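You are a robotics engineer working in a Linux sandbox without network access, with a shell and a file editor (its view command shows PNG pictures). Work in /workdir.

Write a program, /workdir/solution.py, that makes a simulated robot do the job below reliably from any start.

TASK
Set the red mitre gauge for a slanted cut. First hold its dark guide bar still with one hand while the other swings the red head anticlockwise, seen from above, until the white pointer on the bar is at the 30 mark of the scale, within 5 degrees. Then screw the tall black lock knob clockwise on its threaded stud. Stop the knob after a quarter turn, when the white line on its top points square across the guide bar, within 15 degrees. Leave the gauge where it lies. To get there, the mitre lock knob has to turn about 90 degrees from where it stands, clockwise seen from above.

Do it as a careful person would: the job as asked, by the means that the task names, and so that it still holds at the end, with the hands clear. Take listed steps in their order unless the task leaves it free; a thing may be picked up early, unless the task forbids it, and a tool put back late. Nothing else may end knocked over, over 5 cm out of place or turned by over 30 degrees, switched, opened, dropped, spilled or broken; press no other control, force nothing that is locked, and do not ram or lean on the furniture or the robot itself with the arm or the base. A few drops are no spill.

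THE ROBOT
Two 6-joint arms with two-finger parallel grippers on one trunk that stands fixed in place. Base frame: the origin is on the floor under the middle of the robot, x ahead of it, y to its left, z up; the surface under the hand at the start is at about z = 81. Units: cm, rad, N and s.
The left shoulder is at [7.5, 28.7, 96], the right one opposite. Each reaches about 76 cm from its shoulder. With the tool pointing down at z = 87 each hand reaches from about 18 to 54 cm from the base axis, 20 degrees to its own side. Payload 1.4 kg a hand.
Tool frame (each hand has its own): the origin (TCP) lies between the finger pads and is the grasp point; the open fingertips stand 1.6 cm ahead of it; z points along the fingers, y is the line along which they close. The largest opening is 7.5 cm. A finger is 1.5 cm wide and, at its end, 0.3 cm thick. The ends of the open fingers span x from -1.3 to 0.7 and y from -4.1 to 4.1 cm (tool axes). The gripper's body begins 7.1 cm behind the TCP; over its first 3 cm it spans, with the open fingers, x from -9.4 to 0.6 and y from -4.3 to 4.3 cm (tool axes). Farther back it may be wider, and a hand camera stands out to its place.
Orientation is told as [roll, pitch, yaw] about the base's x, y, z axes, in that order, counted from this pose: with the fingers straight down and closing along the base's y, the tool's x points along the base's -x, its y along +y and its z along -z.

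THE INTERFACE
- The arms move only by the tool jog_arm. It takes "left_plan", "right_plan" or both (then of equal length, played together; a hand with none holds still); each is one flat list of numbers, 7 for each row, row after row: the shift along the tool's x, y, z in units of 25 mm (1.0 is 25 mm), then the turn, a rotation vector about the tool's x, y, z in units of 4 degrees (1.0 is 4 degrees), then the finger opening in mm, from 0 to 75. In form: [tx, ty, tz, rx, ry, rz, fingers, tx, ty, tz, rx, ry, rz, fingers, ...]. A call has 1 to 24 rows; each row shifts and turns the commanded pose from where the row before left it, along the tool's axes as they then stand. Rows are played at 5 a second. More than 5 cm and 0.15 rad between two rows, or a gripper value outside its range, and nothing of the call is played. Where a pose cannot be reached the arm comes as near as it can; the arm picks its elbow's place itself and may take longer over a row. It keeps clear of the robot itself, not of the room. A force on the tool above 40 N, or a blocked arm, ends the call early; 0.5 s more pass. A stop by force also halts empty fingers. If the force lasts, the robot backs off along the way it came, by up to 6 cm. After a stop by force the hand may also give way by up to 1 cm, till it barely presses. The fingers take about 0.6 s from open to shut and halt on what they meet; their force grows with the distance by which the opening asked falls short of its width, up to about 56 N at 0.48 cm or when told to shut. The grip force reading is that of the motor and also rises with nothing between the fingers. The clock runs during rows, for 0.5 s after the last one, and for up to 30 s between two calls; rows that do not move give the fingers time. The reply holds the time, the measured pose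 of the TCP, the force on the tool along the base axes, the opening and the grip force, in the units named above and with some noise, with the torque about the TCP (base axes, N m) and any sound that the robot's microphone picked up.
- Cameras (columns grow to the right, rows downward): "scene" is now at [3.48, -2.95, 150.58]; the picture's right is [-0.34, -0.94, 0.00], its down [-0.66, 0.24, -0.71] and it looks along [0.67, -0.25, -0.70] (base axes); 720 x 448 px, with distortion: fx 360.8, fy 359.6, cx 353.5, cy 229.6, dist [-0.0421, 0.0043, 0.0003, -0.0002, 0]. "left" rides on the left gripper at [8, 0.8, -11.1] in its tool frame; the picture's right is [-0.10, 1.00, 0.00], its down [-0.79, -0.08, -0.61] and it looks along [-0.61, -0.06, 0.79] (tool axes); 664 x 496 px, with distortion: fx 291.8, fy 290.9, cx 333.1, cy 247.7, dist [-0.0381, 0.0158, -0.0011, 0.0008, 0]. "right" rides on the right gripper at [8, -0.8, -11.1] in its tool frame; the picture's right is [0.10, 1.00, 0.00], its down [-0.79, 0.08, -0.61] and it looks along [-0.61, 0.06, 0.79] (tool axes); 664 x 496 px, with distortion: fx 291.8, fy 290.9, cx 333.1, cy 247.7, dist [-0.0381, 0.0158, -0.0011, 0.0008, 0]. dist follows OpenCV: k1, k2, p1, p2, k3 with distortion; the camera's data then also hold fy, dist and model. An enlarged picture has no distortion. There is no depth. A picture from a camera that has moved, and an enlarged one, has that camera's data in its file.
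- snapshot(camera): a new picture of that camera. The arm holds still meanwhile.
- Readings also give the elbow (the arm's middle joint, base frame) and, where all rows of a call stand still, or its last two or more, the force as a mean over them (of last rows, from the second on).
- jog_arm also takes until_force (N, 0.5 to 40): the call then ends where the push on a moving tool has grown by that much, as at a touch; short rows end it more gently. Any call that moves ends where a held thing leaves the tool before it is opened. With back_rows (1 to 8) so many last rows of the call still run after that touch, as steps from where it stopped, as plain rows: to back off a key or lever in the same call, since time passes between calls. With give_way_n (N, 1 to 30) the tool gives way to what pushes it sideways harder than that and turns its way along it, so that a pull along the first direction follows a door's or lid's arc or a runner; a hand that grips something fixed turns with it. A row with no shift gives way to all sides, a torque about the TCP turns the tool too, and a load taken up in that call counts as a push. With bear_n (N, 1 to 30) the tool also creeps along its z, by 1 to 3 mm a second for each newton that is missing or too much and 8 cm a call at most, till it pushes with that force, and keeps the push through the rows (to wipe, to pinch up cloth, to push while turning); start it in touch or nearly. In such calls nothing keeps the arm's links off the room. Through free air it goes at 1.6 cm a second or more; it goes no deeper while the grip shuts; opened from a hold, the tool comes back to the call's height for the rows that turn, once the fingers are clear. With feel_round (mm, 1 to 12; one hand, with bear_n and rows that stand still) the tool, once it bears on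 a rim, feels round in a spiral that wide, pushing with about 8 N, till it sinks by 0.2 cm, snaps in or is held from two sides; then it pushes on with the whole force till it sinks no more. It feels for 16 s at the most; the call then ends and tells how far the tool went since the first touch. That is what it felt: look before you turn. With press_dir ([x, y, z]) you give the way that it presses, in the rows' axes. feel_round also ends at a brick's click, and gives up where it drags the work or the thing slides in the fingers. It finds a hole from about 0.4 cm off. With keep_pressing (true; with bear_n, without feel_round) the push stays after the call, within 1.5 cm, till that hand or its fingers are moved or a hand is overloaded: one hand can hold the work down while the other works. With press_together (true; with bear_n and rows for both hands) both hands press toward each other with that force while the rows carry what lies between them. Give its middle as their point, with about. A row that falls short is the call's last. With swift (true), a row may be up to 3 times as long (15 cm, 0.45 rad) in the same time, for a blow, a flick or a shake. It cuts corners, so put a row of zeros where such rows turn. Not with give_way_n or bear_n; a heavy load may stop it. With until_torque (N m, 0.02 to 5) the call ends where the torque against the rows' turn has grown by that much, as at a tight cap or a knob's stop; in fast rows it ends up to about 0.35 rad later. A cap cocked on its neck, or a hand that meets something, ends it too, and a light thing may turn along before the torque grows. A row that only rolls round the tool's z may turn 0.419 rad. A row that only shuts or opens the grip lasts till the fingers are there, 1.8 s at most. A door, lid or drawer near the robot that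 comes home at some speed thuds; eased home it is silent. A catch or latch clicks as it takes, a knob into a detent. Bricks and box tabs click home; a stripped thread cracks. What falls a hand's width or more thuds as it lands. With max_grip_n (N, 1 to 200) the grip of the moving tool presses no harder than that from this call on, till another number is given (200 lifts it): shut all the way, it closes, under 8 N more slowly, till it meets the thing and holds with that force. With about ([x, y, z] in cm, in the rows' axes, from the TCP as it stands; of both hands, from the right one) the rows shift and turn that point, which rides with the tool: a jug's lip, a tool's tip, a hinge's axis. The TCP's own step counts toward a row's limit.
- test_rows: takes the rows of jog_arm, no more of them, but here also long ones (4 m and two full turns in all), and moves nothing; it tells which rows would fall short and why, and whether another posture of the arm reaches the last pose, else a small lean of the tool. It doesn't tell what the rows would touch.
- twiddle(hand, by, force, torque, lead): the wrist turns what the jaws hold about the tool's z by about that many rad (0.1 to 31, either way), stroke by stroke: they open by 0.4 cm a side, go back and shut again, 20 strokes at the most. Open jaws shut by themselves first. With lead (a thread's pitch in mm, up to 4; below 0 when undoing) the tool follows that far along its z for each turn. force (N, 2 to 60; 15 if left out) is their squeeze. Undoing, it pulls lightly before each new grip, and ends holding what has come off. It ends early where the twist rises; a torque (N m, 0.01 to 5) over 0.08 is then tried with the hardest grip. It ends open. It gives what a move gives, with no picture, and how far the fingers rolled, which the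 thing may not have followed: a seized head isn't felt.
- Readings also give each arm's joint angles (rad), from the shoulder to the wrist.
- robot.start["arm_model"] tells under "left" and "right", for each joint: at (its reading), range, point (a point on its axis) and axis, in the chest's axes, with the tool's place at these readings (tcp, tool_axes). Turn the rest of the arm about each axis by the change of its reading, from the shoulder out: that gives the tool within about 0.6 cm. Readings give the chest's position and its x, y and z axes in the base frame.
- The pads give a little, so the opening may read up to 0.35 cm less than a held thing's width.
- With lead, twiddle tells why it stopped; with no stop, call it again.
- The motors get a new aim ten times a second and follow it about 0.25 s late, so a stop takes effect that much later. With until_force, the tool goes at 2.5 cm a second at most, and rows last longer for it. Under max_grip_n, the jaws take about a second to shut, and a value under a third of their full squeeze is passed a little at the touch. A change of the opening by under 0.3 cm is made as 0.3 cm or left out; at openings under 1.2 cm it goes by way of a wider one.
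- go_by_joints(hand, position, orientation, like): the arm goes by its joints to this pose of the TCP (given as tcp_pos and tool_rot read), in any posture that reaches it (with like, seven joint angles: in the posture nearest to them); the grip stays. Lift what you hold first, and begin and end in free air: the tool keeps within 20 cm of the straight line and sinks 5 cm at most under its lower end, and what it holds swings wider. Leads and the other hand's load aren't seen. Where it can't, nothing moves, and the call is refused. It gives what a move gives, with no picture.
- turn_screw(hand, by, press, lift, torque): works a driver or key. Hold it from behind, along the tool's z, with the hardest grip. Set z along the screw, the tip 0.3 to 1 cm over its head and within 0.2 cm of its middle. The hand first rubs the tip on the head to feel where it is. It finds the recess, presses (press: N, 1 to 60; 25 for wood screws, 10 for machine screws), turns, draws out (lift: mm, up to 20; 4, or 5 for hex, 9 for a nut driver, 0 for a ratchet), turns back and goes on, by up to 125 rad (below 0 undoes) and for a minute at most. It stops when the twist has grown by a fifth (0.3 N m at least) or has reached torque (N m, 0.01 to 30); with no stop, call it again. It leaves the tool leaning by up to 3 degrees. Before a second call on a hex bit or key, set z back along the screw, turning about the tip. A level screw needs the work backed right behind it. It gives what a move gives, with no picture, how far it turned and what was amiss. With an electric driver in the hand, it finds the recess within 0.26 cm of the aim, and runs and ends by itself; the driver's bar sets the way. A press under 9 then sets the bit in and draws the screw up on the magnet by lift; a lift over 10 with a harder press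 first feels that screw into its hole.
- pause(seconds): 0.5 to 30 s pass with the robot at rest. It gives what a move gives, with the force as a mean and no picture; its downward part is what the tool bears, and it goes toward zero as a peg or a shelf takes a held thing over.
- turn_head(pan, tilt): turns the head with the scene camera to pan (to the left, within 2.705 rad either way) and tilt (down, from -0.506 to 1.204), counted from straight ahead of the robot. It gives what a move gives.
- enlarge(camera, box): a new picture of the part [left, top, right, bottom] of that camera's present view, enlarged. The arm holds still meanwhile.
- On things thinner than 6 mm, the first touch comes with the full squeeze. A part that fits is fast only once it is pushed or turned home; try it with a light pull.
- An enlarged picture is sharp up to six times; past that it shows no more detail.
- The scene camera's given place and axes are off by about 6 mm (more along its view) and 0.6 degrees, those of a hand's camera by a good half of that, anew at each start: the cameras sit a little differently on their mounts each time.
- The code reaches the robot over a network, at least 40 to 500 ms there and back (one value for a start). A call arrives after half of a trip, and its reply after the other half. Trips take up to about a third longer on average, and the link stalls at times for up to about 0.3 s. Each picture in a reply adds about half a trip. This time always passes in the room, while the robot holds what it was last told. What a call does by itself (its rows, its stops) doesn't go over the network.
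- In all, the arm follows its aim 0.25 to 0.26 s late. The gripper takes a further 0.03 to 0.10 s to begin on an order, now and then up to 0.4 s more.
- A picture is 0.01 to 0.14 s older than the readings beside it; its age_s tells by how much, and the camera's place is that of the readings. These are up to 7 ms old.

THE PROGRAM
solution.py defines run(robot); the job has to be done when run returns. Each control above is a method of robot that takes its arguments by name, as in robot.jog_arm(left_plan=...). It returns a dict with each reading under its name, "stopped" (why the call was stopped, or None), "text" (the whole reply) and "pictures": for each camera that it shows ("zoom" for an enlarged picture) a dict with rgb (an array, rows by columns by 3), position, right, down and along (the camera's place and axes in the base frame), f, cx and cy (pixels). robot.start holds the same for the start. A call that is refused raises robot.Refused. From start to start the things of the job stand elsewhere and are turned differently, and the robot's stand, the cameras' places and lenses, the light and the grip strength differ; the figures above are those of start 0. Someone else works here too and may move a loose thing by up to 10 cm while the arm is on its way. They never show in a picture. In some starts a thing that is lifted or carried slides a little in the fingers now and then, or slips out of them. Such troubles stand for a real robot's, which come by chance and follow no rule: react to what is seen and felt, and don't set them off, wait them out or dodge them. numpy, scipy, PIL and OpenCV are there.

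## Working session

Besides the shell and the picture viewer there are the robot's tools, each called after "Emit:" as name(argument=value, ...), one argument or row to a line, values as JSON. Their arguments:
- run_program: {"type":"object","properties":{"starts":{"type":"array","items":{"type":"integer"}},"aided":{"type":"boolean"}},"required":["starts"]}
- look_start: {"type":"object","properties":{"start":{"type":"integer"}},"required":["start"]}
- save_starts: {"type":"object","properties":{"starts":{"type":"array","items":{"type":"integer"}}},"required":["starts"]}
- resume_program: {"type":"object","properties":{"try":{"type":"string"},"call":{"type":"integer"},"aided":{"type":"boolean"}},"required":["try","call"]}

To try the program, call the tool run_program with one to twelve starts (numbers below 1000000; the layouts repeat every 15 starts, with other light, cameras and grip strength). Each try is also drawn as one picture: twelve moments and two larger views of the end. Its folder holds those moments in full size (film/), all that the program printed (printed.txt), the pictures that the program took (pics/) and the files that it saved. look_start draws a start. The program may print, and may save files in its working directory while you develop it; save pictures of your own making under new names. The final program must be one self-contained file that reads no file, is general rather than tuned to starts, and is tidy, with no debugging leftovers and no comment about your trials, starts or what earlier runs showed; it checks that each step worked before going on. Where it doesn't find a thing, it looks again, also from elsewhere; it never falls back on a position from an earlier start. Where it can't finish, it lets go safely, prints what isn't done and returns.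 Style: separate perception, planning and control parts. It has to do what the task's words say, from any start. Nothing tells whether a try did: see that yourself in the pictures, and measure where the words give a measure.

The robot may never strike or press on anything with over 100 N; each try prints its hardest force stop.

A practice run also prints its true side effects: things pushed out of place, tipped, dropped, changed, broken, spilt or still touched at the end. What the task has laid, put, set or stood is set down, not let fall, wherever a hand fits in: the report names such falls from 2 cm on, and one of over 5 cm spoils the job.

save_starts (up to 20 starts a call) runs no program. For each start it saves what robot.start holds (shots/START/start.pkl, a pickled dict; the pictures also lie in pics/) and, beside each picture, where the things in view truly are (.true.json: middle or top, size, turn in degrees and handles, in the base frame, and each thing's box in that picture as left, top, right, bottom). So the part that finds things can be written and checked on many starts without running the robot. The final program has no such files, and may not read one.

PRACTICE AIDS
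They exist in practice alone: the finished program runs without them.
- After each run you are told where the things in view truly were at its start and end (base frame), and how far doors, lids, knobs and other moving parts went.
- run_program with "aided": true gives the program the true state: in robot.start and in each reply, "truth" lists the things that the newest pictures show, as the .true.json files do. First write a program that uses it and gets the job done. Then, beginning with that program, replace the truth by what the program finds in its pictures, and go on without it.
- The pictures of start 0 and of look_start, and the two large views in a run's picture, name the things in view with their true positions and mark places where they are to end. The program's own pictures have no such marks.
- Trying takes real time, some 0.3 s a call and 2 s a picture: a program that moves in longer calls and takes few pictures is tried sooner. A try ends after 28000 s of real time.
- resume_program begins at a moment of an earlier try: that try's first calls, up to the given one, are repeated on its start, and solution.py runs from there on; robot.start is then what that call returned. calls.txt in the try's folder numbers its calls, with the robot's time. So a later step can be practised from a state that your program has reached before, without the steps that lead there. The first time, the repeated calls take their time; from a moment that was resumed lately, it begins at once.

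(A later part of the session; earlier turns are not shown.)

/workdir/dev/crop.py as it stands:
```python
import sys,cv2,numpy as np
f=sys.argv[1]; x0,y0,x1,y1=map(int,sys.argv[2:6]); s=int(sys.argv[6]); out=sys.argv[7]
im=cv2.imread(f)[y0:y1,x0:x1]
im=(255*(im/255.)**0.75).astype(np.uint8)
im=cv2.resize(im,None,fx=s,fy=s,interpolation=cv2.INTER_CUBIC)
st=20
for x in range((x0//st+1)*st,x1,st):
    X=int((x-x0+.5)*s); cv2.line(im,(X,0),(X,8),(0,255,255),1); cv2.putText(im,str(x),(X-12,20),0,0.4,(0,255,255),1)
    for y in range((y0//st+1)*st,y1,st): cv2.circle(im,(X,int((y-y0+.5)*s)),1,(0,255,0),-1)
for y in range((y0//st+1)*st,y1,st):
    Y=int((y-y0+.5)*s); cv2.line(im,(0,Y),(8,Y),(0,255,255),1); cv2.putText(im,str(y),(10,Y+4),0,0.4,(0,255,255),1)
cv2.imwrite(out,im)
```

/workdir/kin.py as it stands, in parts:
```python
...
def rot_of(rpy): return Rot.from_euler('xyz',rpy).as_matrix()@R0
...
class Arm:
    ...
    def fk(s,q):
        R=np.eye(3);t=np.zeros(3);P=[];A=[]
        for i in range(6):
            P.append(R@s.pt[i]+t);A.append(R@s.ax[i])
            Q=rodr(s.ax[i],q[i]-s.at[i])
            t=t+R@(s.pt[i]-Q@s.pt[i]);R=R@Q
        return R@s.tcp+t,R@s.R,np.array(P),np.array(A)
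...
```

View /workdir/dev/a.png

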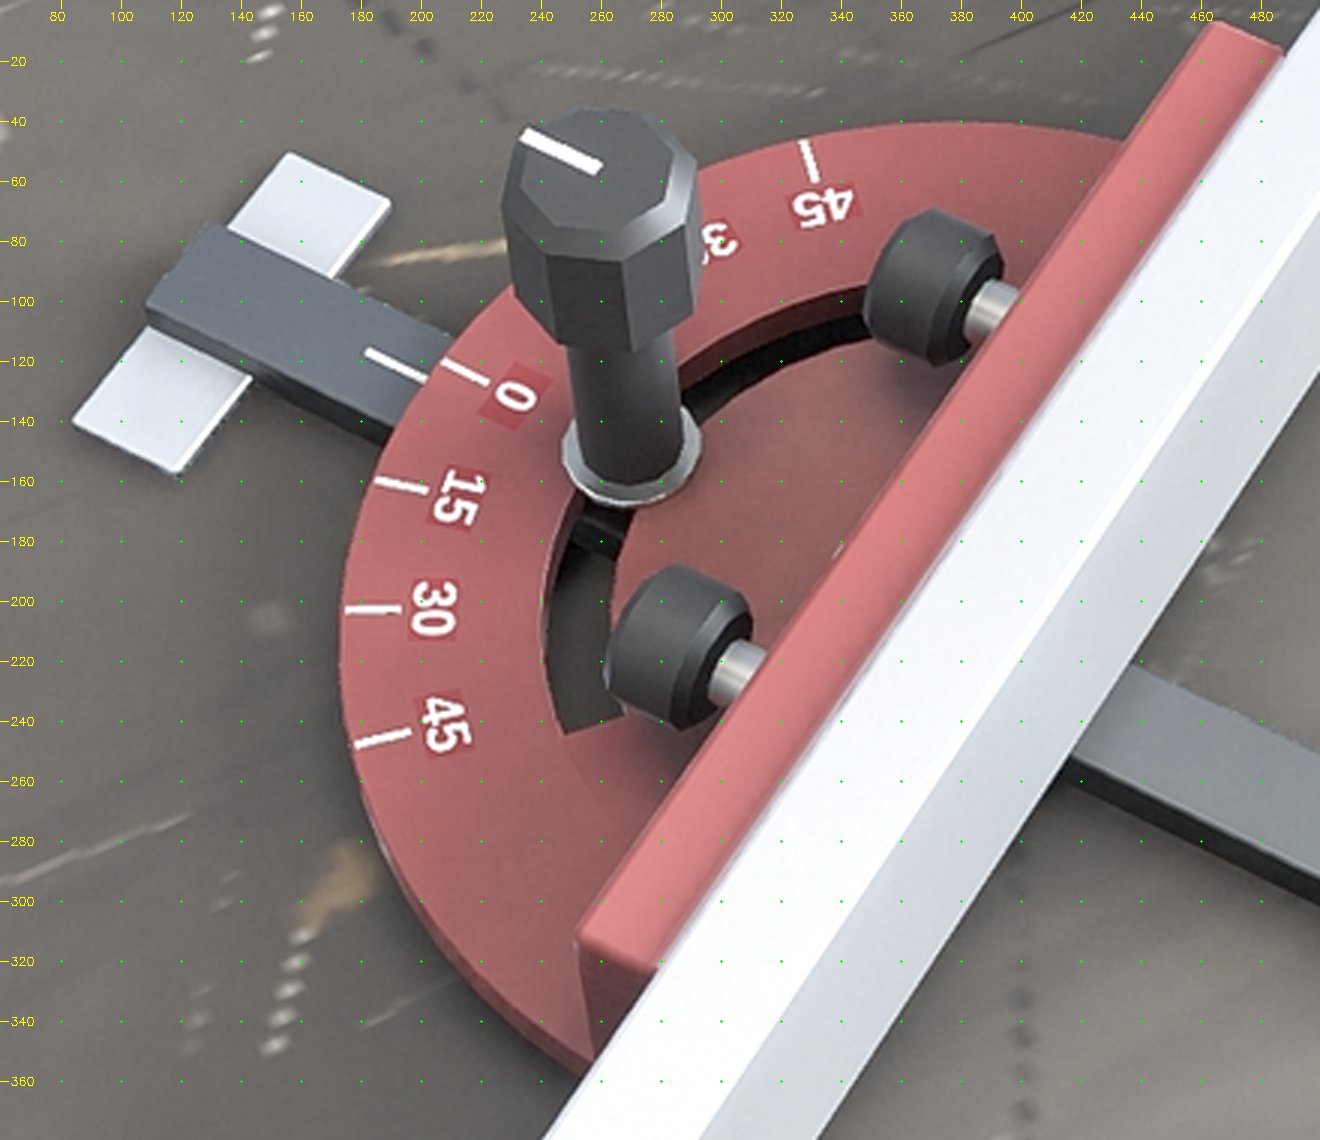

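View /workdir/dev/b.png

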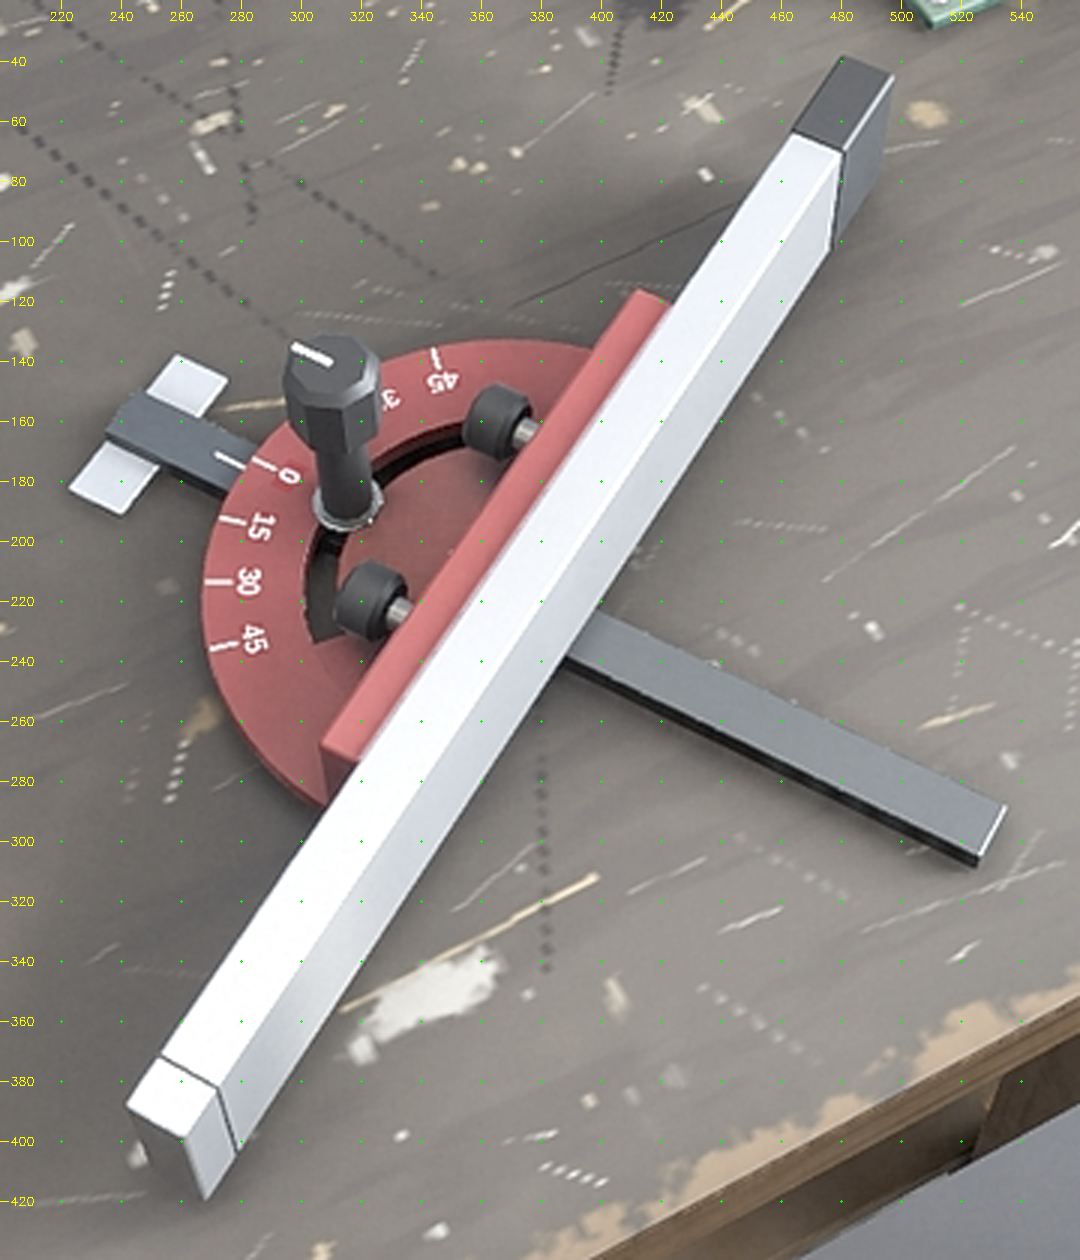

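```bash
cd /workdir; cat > dev/ba.py <<'E'
import numpy as np, json
from scipy.optimize import least_squares
from scipy.spatial.transform import Rotation as Rot
np.set_printoptions(precision=2,suppress=True,linewidth=200)
D=dict(xw0=-13.5,xw1=-11.5,zw=.25,hb=.95,xp0=-10.4,xp1=-9.3,ro=8.9,ri=8.,zd=1.6,zk=9,rk=1.3,xr0=-.4,xr1=.8,yr=8.5,zr=5,xf0=.8,xf1=2.6,yf=18,yf2=18,zf0=1,zf1=5.8,yc=15,yc2=16,zs=1.7,xs=-.5,rs=6,as_=50,xk=-5.5)
def tick(a,r): return lambda d:(-d[r]*np.cos(np.radians(a)),d[r]*np.sin(np.radians(a)),d['zd'])
A=lambda X,Y:(X/3+59.5,Y/3-.5)
B=lambda X,Y:(X/3+199.5,Y/3+19.5)
L=lambda s:eval('lambda d:('+s+')',{'np':np})
import re
def P(s): return L(re.sub(r'\b([a-z][a-z_0-9]+)\b',lambda m:"d['%s']"%m.group(1),s))
obs={
'006_zoom':[(A(290,152),P('xw0,3,zw')),(A(391,201),P('xw1,3,zw')),(A(72,421),P('xw0,-3,zw')),(A(176,473),P('xw1,-3,zw')),(A(213,223),P('-14,hb,.9')),(A(145,303),P('-14,-hb,.9')),(A(366,351),P('xp0,0,.9')),
 (A(443,363),tick(0,'ro')),(A(488,384),tick(0,'ri')),(A(375,482),tick(-15,'ro')),(A(428,490),tick(-15,'ri')),(A(346,609),tick(-30,'ro')),(A(402,609),tick(-30,'ri')),(A(355,745),tick(-45,'ro')),(A(411,733),tick(-45,'ri')),(A(803,140),tick(45,'ro')),(A(814,182),tick(45,'ri')),
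 (A(600,169),P('xk,0,zk')),(A(522,134),P('xk-rk,0,zk')),(A(1219,20),P('xr0,yr,zr')),(A(577,933),P('xr0,-yr,zr')),(A(566,735),lambda d:tick(-d['as_'],'rs')(d)),((712,352.5),P('16,hb,.9')),((694,386.5),P('16,-hb,.9'))],
'005_zoom':[(B(843,56),P('xf0,yf,zf1')),(B(893,77),P('xf1,yf,zf1')),(B(126,1104),P('xf0,-yf2,zf1')),(B(186,1138),P('xf1,-yf2,zf1')),(B(206,1198),P('xf1,-yf2,zf0')),(B(793,130),P('xf0,yc,zf1')),(B(843,151),P('xf1,yc,zf1')),(B(833,251),P('xf1,yc,zf0')),(B(160,1056),P('xf0,-yc2,zf1')),(B(219,1088),P('xf1,-yc2,zf1')),(B(238,1152),P('xf1,-yc2,zf0')),(B(1005,806),P('16,hb,.9')),(B(978,857),P('16,-hb,.9')),(B(975,868),P('16,-hb,0')),(B(177,354),P('xw0,3,zw')),(B(68,488),P('xw0,-3,zw'))],
'018_zoom':[((444,32),tick(-45,'ro')),((494,91),tick(-30,'ro')),((526,155),tick(-15,'ro')),((539,219),tick(0,'ro')),((535,276),tick(15,'ro')),((518,326),tick(30,'ro')),((490,367),tick(45,'ro')),((574,207),P('xp0,0,.9')),((544,210),P('xp1,0,.9')),((456,322),P('xk,0,zk')),((499,317),P('xk-rk,0,zk')),((344,249),P('xs,0,zs')),((612,108),P('xw1,-3,zw')),((611,264),P('xw1,3,zw')),((340,489),P('xr1,yr,zr')),((372,486),P('xr0,yr,zr'))],
'015_zoom':[((117,114),tick(45,'ro')),((106,193),tick(30,'ro')),((113,263),tick(15,'ro')),((132,322),tick(0,'ro')),((250,433),tick(-45,'ro')),((102,328),P('xp0,0,.9')),((205,377),P('xk,0,zk')),((165,388),P('xk-rk,0,zk')),((320,247),P('xs,0,zs')),((34,269),P('xw1,3,zw')),((70,409),P('xw0,-3,zw')),((104,396),P('xw1,-3,zw')),((19,335),P('-14,hb,.9')),((44,376),P('-14,-hb,.9')),((415,492),P('xr0,-yr,zr')),((447,485),P('xr1,-yr,zr'))]}
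cams={k:json.load(open(f'runs/003_start4/pics/{k}.json')) for k in obs}
ci={'006_zoom':0,'005_zoom':0,'018_zoom':1,'015_zoom':2}
keys=list(D)
G=Rot.from_euler('z',-148,degrees=True).as_matrix(); g=np.array([38.62,-20.78,81])
def res(x):
    d=dict(zip(keys,x[18:])); r=[]
    for k,o in obs.items():
        c=cams[k]; e=x[6*ci[k]:6*ci[k]+6]
        R=np.array([c['right'],c['down'],c['along']])@Rot.from_rotvec(e[3:]).as_matrix().T
        for uv,f in o:
            p=R@(G@np.array(f(d))+g-np.array(c['position'])-e[:3])
            r+=[c['cx']+c['f']*p[0]/p[2]-uv[0],c['cy']+c['f']*p[1]/p[2]-uv[1]]
    r+=list(x[:3]/.6)+list(x[3:6]/.01)
    return np.array(r)
s=least_squares(res,np.r_[np.zeros(18),list(D.values())])
print(np.sqrt((s.fun**2).mean())); e=s.x[:18].reshape(3,6).copy(); e[:,3:]=np.degrees(e[:,3:]); print(e)
sd=np.sqrt(np.diag(np.linalg.inv(s.jac.T@s.jac)))
for k,v,q in zip(keys,s.x[18:],sd[18:]): print(k,round(v,2),round(q,2))
E
python3 dev/ba.py
```

```text
0.6439963224757208
[[-0.15  0.72 -0.49  0.18 -0.1  -0.04]
 [-0.96 -0.34  0.15  1.24 -3.71  2.46]
 [-0.31  0.68 -0.06  1.61 -2.92  2.35]]
xw0 -14.05 0.04
xw1 -12.13 0.03
zw 0.28 0.05
hb 0.94 0.02
xp0 -10.5 0.03
xp1 -9.31 0.05
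ro 8.98 0.02
ri 8.14 0.03
zd 1.73 0.04
zk 8.91 0.07
rk 1.24 0.03
xr0 -0.51 0.03
xr1 0.74 0.04
yr 8.97 0.04
zr 5.49 0.06
xf0 -30.28 297265.6
xf1 -25.9 272230.55
yf 102.27 782892.18
yf2 -2.04 210696.88
zf0 -97.2 939208.03
zf1 -85.49 872400.32
yc 93.28 731541.23
yc2 -5.68 231463.23
zs 1.66 0.1
xs -1.41 0.03
rs 6.01 0.05
as_ 51.16 0.52
xk -5.49 0.05
```

```bash
cd /workdir; sed -i "s|r+=list(x\[:3\]/.6)+list(x\[3:6\]/.01)|r+=list(x[:3]/.6)+list(x[3:6]/.01)+[50*(d['xf0']+d['xf1']-3.4),10*(d['zf0']+d['zf1']-6.8)]|" dev/ba.py; python3 dev/ba.py | grep -E "f|yc|^0"; python3 dev/crop.py runs/003_start4/pics/008_right.png 60 160 600 496 2 dev/a.png
```

```text
0.639846728431703
xf0 0.82 0.03
xf1 2.58 0.03
yf 20.38 0.12
yf2 19.99 0.06
zf0 1.04 0.08
zf1 5.76 0.07
yc 16.75 0.09
yc2 18.53 0.06
```

```bash
cd /workdir; cp kin.py dev/kin.py; cat > solution.py <<'E'
import numpy as np, pickle
from scipy.spatial.transform import Rotation as Rot
R0=np.diag([-1.,1,-1])
def run(robot):
    np.set_printoptions(precision=3,suppress=True,linewidth=200)
    log=[]
    def show(n,r): print(n,r['time'],r['stopped'],r['right_tcp_pos'],r['right_tool_rot'],r['right_ft_force'],r['right_wrist_torque'],r['right_finger_gap'],list(r['pictures']))
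    def zoom(g,w):
        r=robot.snapshot(camera='scene'); p=r['pictures']['scene']
        d=np.array(g)-p['position']; u=p['cx']+p['f']*d@p['right']/(d@p['along']); v=p['cy']+p['f']*d@p['down']/(d@p['along'])
        r=robot.enlarge(camera='scene',box=[max(0,u-w),max(0,v-w),min(720,u+w),min(448,v+w)]); log.append(r)
    robot.turn_head(pan=0.,tilt=0.85)
    for pos,o in [([45,0,104],[0,-1.57,1.2]),([45,0,104],[0.8,-1.57,1.2]),([45,0,104],[-0.8,-1.57,1.2])]:
        z=np.array([0.2,0.98,0]); z/=np.linalg.norm(z)
        x=np.array([0,0,-1.]); x=Rot.from_rotvec(z*{0:-0.7,0.8:0.85,-0.8:-2.0}[o[0]]).apply(x)
        R=np.c_[x,np.cross(z,x),z]
        try:
            r=robot.go_by_joints(hand='right',position=[42,8,110],orientation=[float(a) for a in Rot.from_matrix(R@R0).as_euler('xyz')]); show('go',r)
            zoom([41,-3,112],100)
        except robot.Refused as e: print('refused',e)
    r=robot.go_by_joints(hand='right',position=[42,-15,97],orientation=[0,0,0]); show('go',r)
    for i in range(3): r=robot.jog_arm(right_plan=[0,0,0,0,0,0,75]); show('zero',r)
    print(r['text'])
    for i in range(4): r=robot.jog_arm(right_plan=[0,0.08,0,0,0,0,75]); show('y+2mm',r)
    for i in range(4): r=robot.jog_arm(right_plan=[0,-0.08,0,0,0,0,75]); show('y-2mm',r)
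    for i in range(4): r=robot.jog_arm(right_plan=[0,0,0.08,0,0,0,75]); show('z+2mm',r)
    for i in range(4): r=robot.jog_arm(right_plan=[0,0,-0.08,0,0,0,75]); show('z-2mm',r)
    for i in range(4): r=robot.jog_arm(right_plan=[0.08,0,0,0,0,0,75]); show('x+2mm',r)
    for i in range(4): r=robot.jog_arm(right_plan=[-0.08,0,0,0,0,0,75]); show('x-2mm',r)
    r=robot.jog_arm(right_plan=[0,0.4,0,0,0,0,75]*5); show('y+5',r)
    r=robot.jog_arm(right_plan=[0,-0.4,0,0,0,0,75]*5); show('y-5',r)
    r=robot.pause(seconds=1); show('pause',r)
    r=robot.jog_arm(right_plan=[0,0,0,0,0,0,0]); show('shut',r)
    r=robot.snapshot(camera='right')
    print(robot.test_rows(right_plan=[-8,0,0,0,0,0,0]))
    pickle.dump(log,open('hand.pkl','wb'))
E
```

```text
(no output)
```

Emit:
run_program(
  starts=[4],
)

```text
start 4: the program ran to its end; ended at 45 s after 44 calls; force stops 0; side effects: none; picture: runs/004_start4/film.png
truly, at the start (base frame, cm): mitre gauge middle [37.8, -21.3, 81.4], turned -148.0 degrees; mitre head middle [39.9, -20.0, 83.4], turned to 0.0 degrees (shut 0.0, open 45.0); mitre lock knob middle [43.3, -17.9, 87.0], turned to 0.0 degrees (shut 0.0, open 120.0); pencil middle [30.0, 30.0, 81.4], turned -90.0 degrees; sharpener crank middle [50.9, -50.0, 89.7], turned to 0.0 degrees (shut 0.0, open 360.0); mitre fence middle [37.1, -21.7, 84.4], slid to 0.0 (shut 0.0, open 5.0); left fence knob middle [42.3, -22.7, 84.8], turned to 120.0 degrees (shut 0.0, open 120.0); right fence knob middle [38.5, -16.6, 84.8], turned to 120.0 degrees (shut 0.0, open 120.0); shavings drawer middle [57.0, -49.5, 82.8], slid to 0.0 (shut 0.0, open 4.0); blue tape hook middle [51.4, 54.9, 82.8], slid to -0.0 (shut 0.0, open 4.0); small white panel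 middle [63.5, 24.0, 83.4], turned -92.0 degrees; large white panel middle [63.0, 25.0, 81.8], turned -89.0 degrees; blue tape lock middle [54.9, 54.1, 82.8], slid to 0.0 (shut 0.0, open 0.7); blue tape measure middle [54.5, 57.7, 83.0], turned -80.0 degrees; short pine board middle [40.0, -80.0, 81.9], turned -88.0 degrees; steel rod middle [64.0, -63.2, 81.5], turned -5.0 degrees
truly, at the end (base frame, cm): mitre gauge middle [37.8, -21.3, 81.4], turned -148.0 degrees; mitre head middle [39.9, -20.0, 83.4], turned to 0.0 degrees (shut 0.0, open 45.0); mitre lock knob middle [43.3, -17.9, 87.0], turned to 0.0 degrees (shut 0.0, open 120.0); right fence knob middle [38.5, -16.6, 84.8], turned to 120.0 degrees (shut 0.0, open 120.0); left fence knob middle [42.3, -22.7, 84.8], turned to 120.0 degrees (shut 0.0, open 120.0); mitre fence middle [37.1, -21.7, 84.4], slid to 0.0 (shut 0.0, open 5.0); pencil middle [30.0, 30.0, 81.4], turned -90.0 degrees; pencil middle [75.0, -10.0, 81.4], turned -90.0 degrees; blue tape hook middle [51.4, 54.9, 82.8], slid to -0.0 (shut 0.0, open 4.0); small white panel middle [63.5, 24.0, 83.4], turned -92.0 degrees; large white panel middle [63.0, 25.0, 81.8], turned -89.0 degrees; pencil middle [75.0, -30.0, 81.4], turned -90.0 degrees; shavings drawer middle [57.0, -49.5, 82.8], slid to 0.0 (shut 0.0, open 4.0); blue tape lock middle [54.9, 54.1, 82.8], slid to 0.0 (shut 0.0, open 0.7); blue tape measure middle [54.5, 57.7, 83.0], turned -80.0 degrees
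truly, parts that move: mitre head turns from 0 (shut) to 45 (open) degrees: 0 at the start, 0 to 0 on the way, 0 at the end; mitre lock knob turns from 0 (shut) to 120 (open) degrees: 0 at the start, 0 to 0 on the way, 0 at the end; sharpener crank turns from 0 (shut) to 360 (open) degrees: 0 at the start, 0 to 0 on the way, 0 at the end; mitre fence slides from 0 (shut) to 50 (open) mm: 0 at the start, 0 to 0 on the way, 0 at the end; left fence knob turns from 0 (shut) to 120 (open) degrees: 120 at the start, 120 to 120 on the way, 120 at the end; right fence knob turns from 0 (shut) to 120 (open) degrees: 120 at the start, 120 to 120 on the way, 120 at the end; shavings drawer slides from 0 (shut) to 40 (open) mm: 0 at the start, 0 to 0 on the way, 0 at the end; blue tape hook slides from 0 (shut) to 40 (open) mm: -0 at the start, -0 to -0 on the way, -0 at the end
.49 []
z+2mm 22.9 None [41.97, -14.81, 96.85] [0.002, 0.0, -0.003] [3.5, 0.8, 2.2] [-0.02, 0.05, 0.0] 7.49 []
z+2mm 23.9 None [41.95, -14.84, 96.56] [0.002, 0.004, -0.004] [3.3, 1.3, 2.6] [-0.01, 0.06, 0.01] 7.49 []
z+2mm 24.9 None [42.0, -14.88, 96.36] [0.002, 0.004, -0.004] [7.0, 2.8, 2.2] [0.0, 0.06, 0.01] 7.49 []
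z+2mm 25.8 None [41.96, -14.9, 96.18] [0.002, 0.005, -0.004] [2.9, 0.9, 1.4] [0.01, 0.06, -0.04] 7.49 []
z-2mm 26.8 None [41.96, -14.9, 96.18] [0.002, 0.005, -0.004] [2.2, 0.8, -0.1] [0.02, 0.0, -0.05] 7.49 []
z-2mm 27.7 None [41.89, -14.95, 96.19] [-0.002, 0.011, -0.004] [-8.3, -0.9, -4.4] [0.04, -0.06, -0.07] 7.49 []
z-2mm 28.7 None [41.87, -14.95, 96.44] [0.0, 0.009, -0.004] [-3.1, -0.1, -3.0] [0.02, -0.07, 0.06] 7.49 []
z-2mm 29.7 None [41.84, -14.99, 96.58] [0.0, 0.009, -0.004] [-1.5, -0.1, -2.2] [0.01, -0.04, 0.01] 7.49 []
x+2mm 30.7 None [41.82, -14.95, 96.59] [0.0, 0.009, -0.004] [0.4, 0.3, -1.2] [-0.03, -0.02, -0.02] 7.49 []
x+2mm 31.7 None [41.72, -14.96, 96.56] [-0.002, 0.011, -0.002] [5.6, 2.0, 1.0] [0.0, 0.01, 0.0] 7.49 []
x+2mm 32.8 None [41.43, -15.04, 96.57] [-0.002, 0.012, -0.002] [5.7, 3.3, 1.2] [-0.03, 0.05, 0.0] 7.49 []
x+2mm 33.7 None [41.23, -15.07, 96.61] [-0.002, 0.012, 0.0] [6.6, 2.4, 0.8] [-0.02, 0.04, 0.01] 7.49 []
x-2mm 34.7 None [41.25, -15.13, 96.6] [-0.002, 0.014, -0.002] [-6.1, -2.5, -3.8] [-0.02, -0.04, -0.04] 7.49 []
x-2mm 35.6 None [41.48, -15.11, 96.92] [0.002, 0.004, -0.004] [3.4, 0.9, 0.3] [0.0, 0.06, -0.06] 7.49 []
x-2mm 36.6 None [41.65, -15.02, 97.2] [0.004, -0.004, -0.004] [-5.4, -1.2, -2.1] [-0.03, -0.02, 0.0] 7.49 []
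x-2mm 37.5 None [41.87, -14.96, 97.2] [0.005, -0.005, -0.004] [-5.7, -1.3, -2.3] [0.01, -0.06, -0.01] 7.49 []
y+5 39.5 None [41.78, -11.32, 97.1] [0.009, -0.007, 0.0] [-6.1, -3.4, -1.7] [0.02, 0.01, 0.01] 7.49 []
y-5 41.2 None [41.85, -15.91, 96.4] [0.0, 0.007, -0.004] [4.3, 3.0, 1.2] [-0.03, 0.03, -0.06] 7.49 []
pause 43.0 None [41.85, -15.91, 96.4] [0.0, 0.007, -0.004] [5.3, 2.6, 1.1] [-0.02, 0.03, -0.01] 7.49 []
shut 44.4 None [41.82, -15.95, 96.42] [0.0, 0.002, -0.002] [2.1, 1.5, 0.5] [0.0, 0.01, 0.0] 0.0 []
{'stopped': None, 'text': 'right hand would fall short: row 1 (row 1: joint 4 at its end (1 is at the shoulder); short by 17.7 cm and 0.0 rad; no clear posture reaches the last pose from here)', 'right hand would fall short': 'row 1 (row 1: joint 4 at its end (1 is at the shoulder); short by 17.7 cm and 0.0 rad; no clear posture reaches the last pose from here)', 'pictures': {}}
```

```bash
cd /workdir; grep -E "^(go|zero|y|refused)" runs/004_start4/printed.txt; ls runs/004_start4/pics runs/004_start4; python3 -c "
from PIL import Image; import glob
f=sorted(glob.glob('runs/004_start4/pics/*zoom.png'))+sorted(glob.glob('runs/004_start4/pics/*right.png'))[-1:]
W=Image.new('RGB',(1440,1000))
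for i,p in enumerate(f): W.paste(Image.open(p).point(lambda v:int(255*(v/255)**.7)),((i%2)*720,(i//2)*500))
W.save('dev/a.png')"
```

```text
go 3.5 None [42.26, 8.09, 110.02] [-1.573, -0.878, 2.932] [5.7, 2.5, 0.7] [0.05, 0.02, 0.04] 7.49 []
go 5.8 None [41.79, 7.96, 110.04] [1.573, -0.722, -0.208] [-4.1, -2.0, 0.4] [-0.02, 0.01, -0.04] 7.49 []
go 8.6 None [42.21, 8.05, 109.47] [-1.564, 0.416, 2.946] [1.0, 0.1, 0.1] [-0.06, 0.12, 0.03] 7.49 []
go 11.2 None [41.8, -14.97, 97.3] [0.006, -0.003, 0.002] [-2.5, -0.8, -1.9] [-0.02, 0.0, 0.02] 7.49 []
zero 12.2 None [41.81, -14.97, 97.3] [0.004, -0.003, 0.002] [-5.4, -1.4, -1.9] [0.0, 0.04, 0.03] 7.49 []
zero 13.2 None [41.81, -14.97, 97.3] [0.004, -0.003, 0.002] [-5.0, -2.7, -1.8] [0.03, 0.0, 0.02] 7.49 []
zero 14.1 None [41.81, -14.97, 97.3] [0.004, -0.003, 0.002] [-4.3, -1.4, -1.5] [-0.01, -0.04, 0.01] 7.49 []
y+2mm 15.1 None [41.87, -14.86, 97.16] [0.004, -0.002, 0.0] [-6.4, -3.2, -2.7] [0.0, 0.03, 0.03] 7.49 []
y+2mm 16.1 None [41.87, -14.76, 97.17] [0.004, -0.003, 0.0] [-6.4, -2.3, -2.4] [-0.01, -0.06, 0.04] 7.49 []
y+2mm 17.0 None [41.98, -14.56, 97.19] [0.006, -0.005, -0.002] [-2.7, -2.0, -0.9] [0.0, 0.0, 0.06] 7.49 []
y+2mm 18.0 None [41.93, -14.42, 97.18] [0.006, -0.005, -0.002] [-5.6, -3.0, -1.7] [0.02, -0.01, 0.07] 7.49 []
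y-2mm 19.0 None [41.98, -14.46, 97.2] [0.006, -0.005, -0.002] [-6.6, -1.6, -2.3] [0.01, 0.0, 0.02] 7.49 []
y-2mm 20.0 None [42.03, -14.52, 97.21] [0.005, -0.007, -0.004] [-0.8, -1.1, 0.7] [0.02, -0.02, -0.05] 7.49 []
y-2mm 21.0 None [41.99, -14.6, 97.16] [0.005, -0.005, -0.005] [4.5, 2.2, 3.1] [0.02, 0.04, 0.0] 7.49 []
y-2mm 21.9 None [41.99, -14.84, 97.05] [0.003, 0.0, -0.003] [2.7, 1.0, 1.7] [0.0, 0.03, -0.05] 7.49 []
y+5 39.5 None [41.78, -11.32, 97.1] [0.009, -0.007, 0.0] [-6.1, -3.4, -1.7] [0.02, 0.01, 0.01] 7.49 []
y-5 41.2 None [41.85, -15.91, 96.4] [0.0, 0.007, -0.004] [4.3, 3.0, 1.2] [-0.03, 0.03, -0.06] 7.49 []
runs/004_start4:
calls.txt
film
film.png
hand.pkl
pics
printed.txt
solution.py

runs/004_start4/pics:
000_left.json
000_left.png
000_right.json
000_right.png
000_scene.json
000_scene.png
003_scene.json
003_scene.png
004_zoom.json
004_zoom.png
006_scene.json
006_scene.png
007_zoom.json
007_zoom.png
009_scene.json
009_scene.png
010_zoom.json
010_zoom.png
049_right.json
049_right.png
```

View /workdir/dev/a.png

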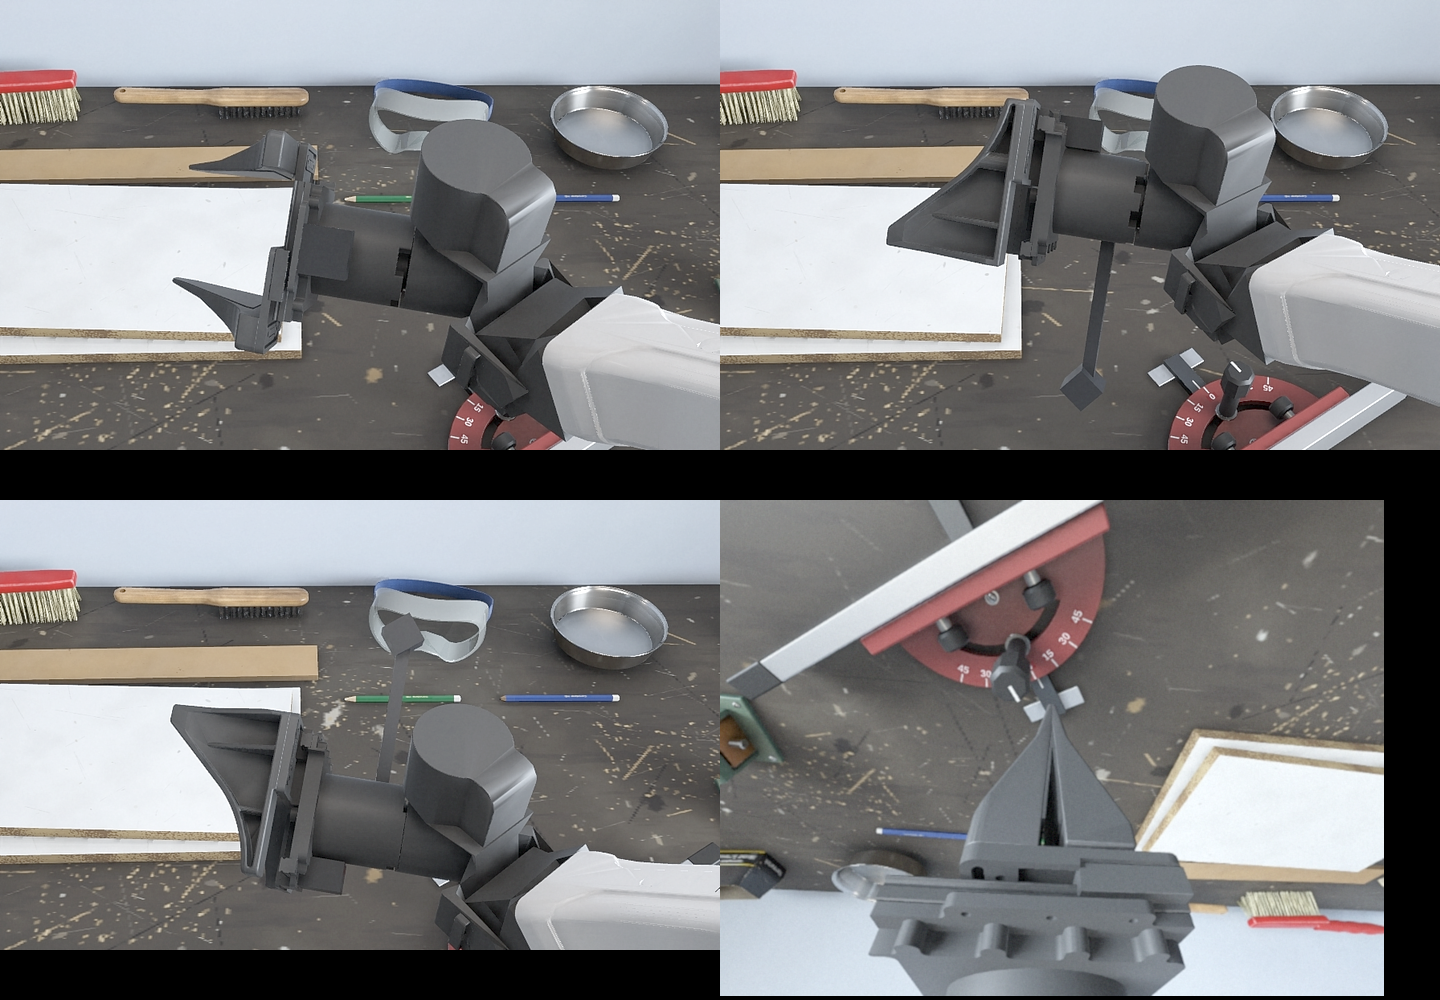

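```bash
cd /workdir; cat > dev/handgrid.py <<'E'
import pickle,cv2,numpy as np,sys
sys.path.insert(0,'dev')
from kin import *
log=pickle.load(open('runs/004_start4/hand.pkl','rb'))
ims=[]
for i in (0,1):
    r=log[i]; p=r['pictures']['zoom']; im=cv2.resize((255*(p['rgb'][:,:,::-1]/255)**.6).astype(np.uint8),None,fx=2,fy=2,interpolation=cv2.INTER_CUBIC)
    R=rot_of(r['right_tool_rot']); t=np.array(r['right_tcp_pos'])
    cam=R.T@(p['position']-t); print(cam)
    def pr(q):
        d=R@np.array(q,float)+t-p['position']; return (int(2*(p['cx']+p['f']*d@p['right']/(d@p['along']))+.5),int(2*(p['cy']+p['f']*d@p['down']/(d@p['along']))+.5))
    s=np.sign(cam[1]); 
    for z in range(-14,4,2):
        for a in range(-10,10,2):
            q=(0.6,a,z) if i==0 else (a,3.75*s if z>-9 else 0,z)
            cv2.circle(im,pr(q),2,(0,0,255) if a==0 or z==0 else (0,255,0),-1)
    st=pickle.load(open('shots/4/start.pkl','rb')); a=Arm(st,'right')
    _,_,P,A=a.fk(np.array(r['right_joint angles'])[a.idx])
    for k in (3,4,5):
        q=R.T@(P[k]-t); print(k,q.round(1)); cv2.circle(im,pr(q),5,(255,0,255),-1)
        for e in(-4,4): cv2.line(im,pr(q),pr(q+R.T@A[k]*e),(255,255,0),1)
    ims.append(im[80:850,250:1350])
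cv2.imwrite('dev/a.png',np.vstack(ims))
E
python3 dev/handgrid.py
```

```text
Traceback (most recent call last):
  File "/workdir/dev/handgrid.py", line 8, in <module>
    R=rot_of(r['right_tool_rot']); t=np.array(r['right_tcp_pos'])
             ~^^^^^^^^^^^^^^^^^^
KeyError: 'right_tool_rot'
```

View /workdir/dev/a.png

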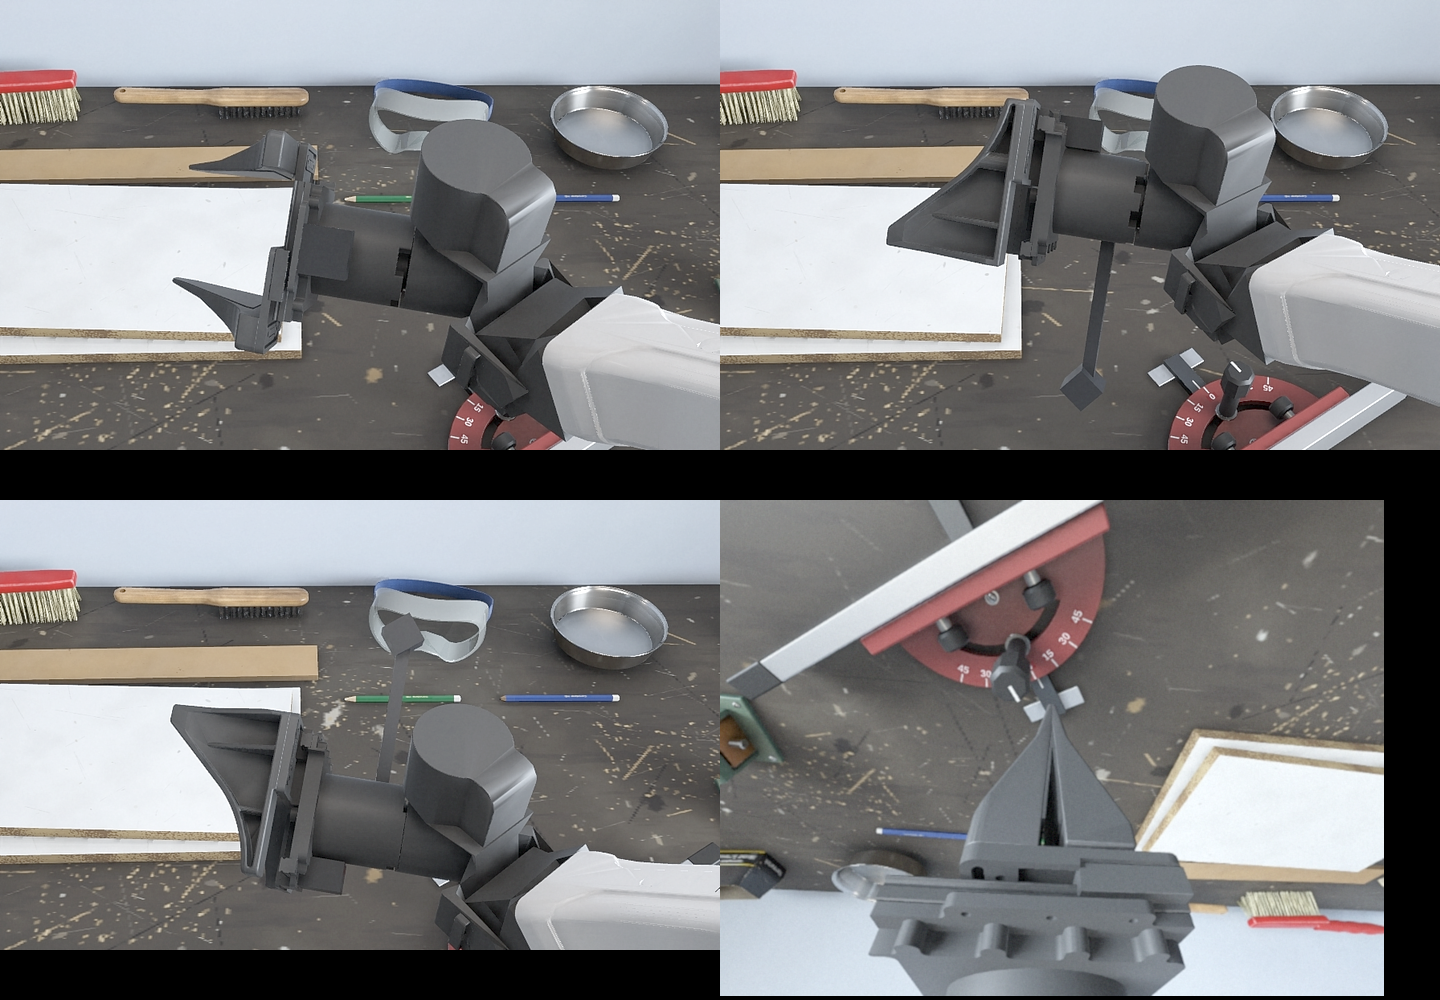

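```bash
cd /workdir; python3 - <<'E'
s=open('dev/handgrid.py').read()
s=s.replace("R=rot_of(r['right_tool_rot']); t=np.array(r['right_tcp_pos'])","R=rot_of([[-1.573,-0.878,2.932],[1.573,-0.722,-0.208]][i]); t=np.array([[42.26,8.09,110.02],[41.79,7.96,110.04]][i])")
s=s.replace("a.fk(np.array(r['right_joint angles'])[a.idx])","a.fk(a.ik(t,R,np.array([.5,.3,1.5,0,1.5,0]),200)[0])")
open('dev/handgrid.py','w').write(s)
E
python3 dev/handgrid.py
```

```text
[-53.79983813   2.24599919 -15.97908337]
3 [ -7.5   3.8 -22.2]
4 [ -7.4  -2.5 -16.6]
5 [ -4.4   0.  -13.1]
[  0.41660242  53.59355257 -15.57423401]
3 [ -0.3   3.6 -21.6]
4 [ -7.    3.  -16.6]
5 [ -4.4  -0.  -13.1]
```

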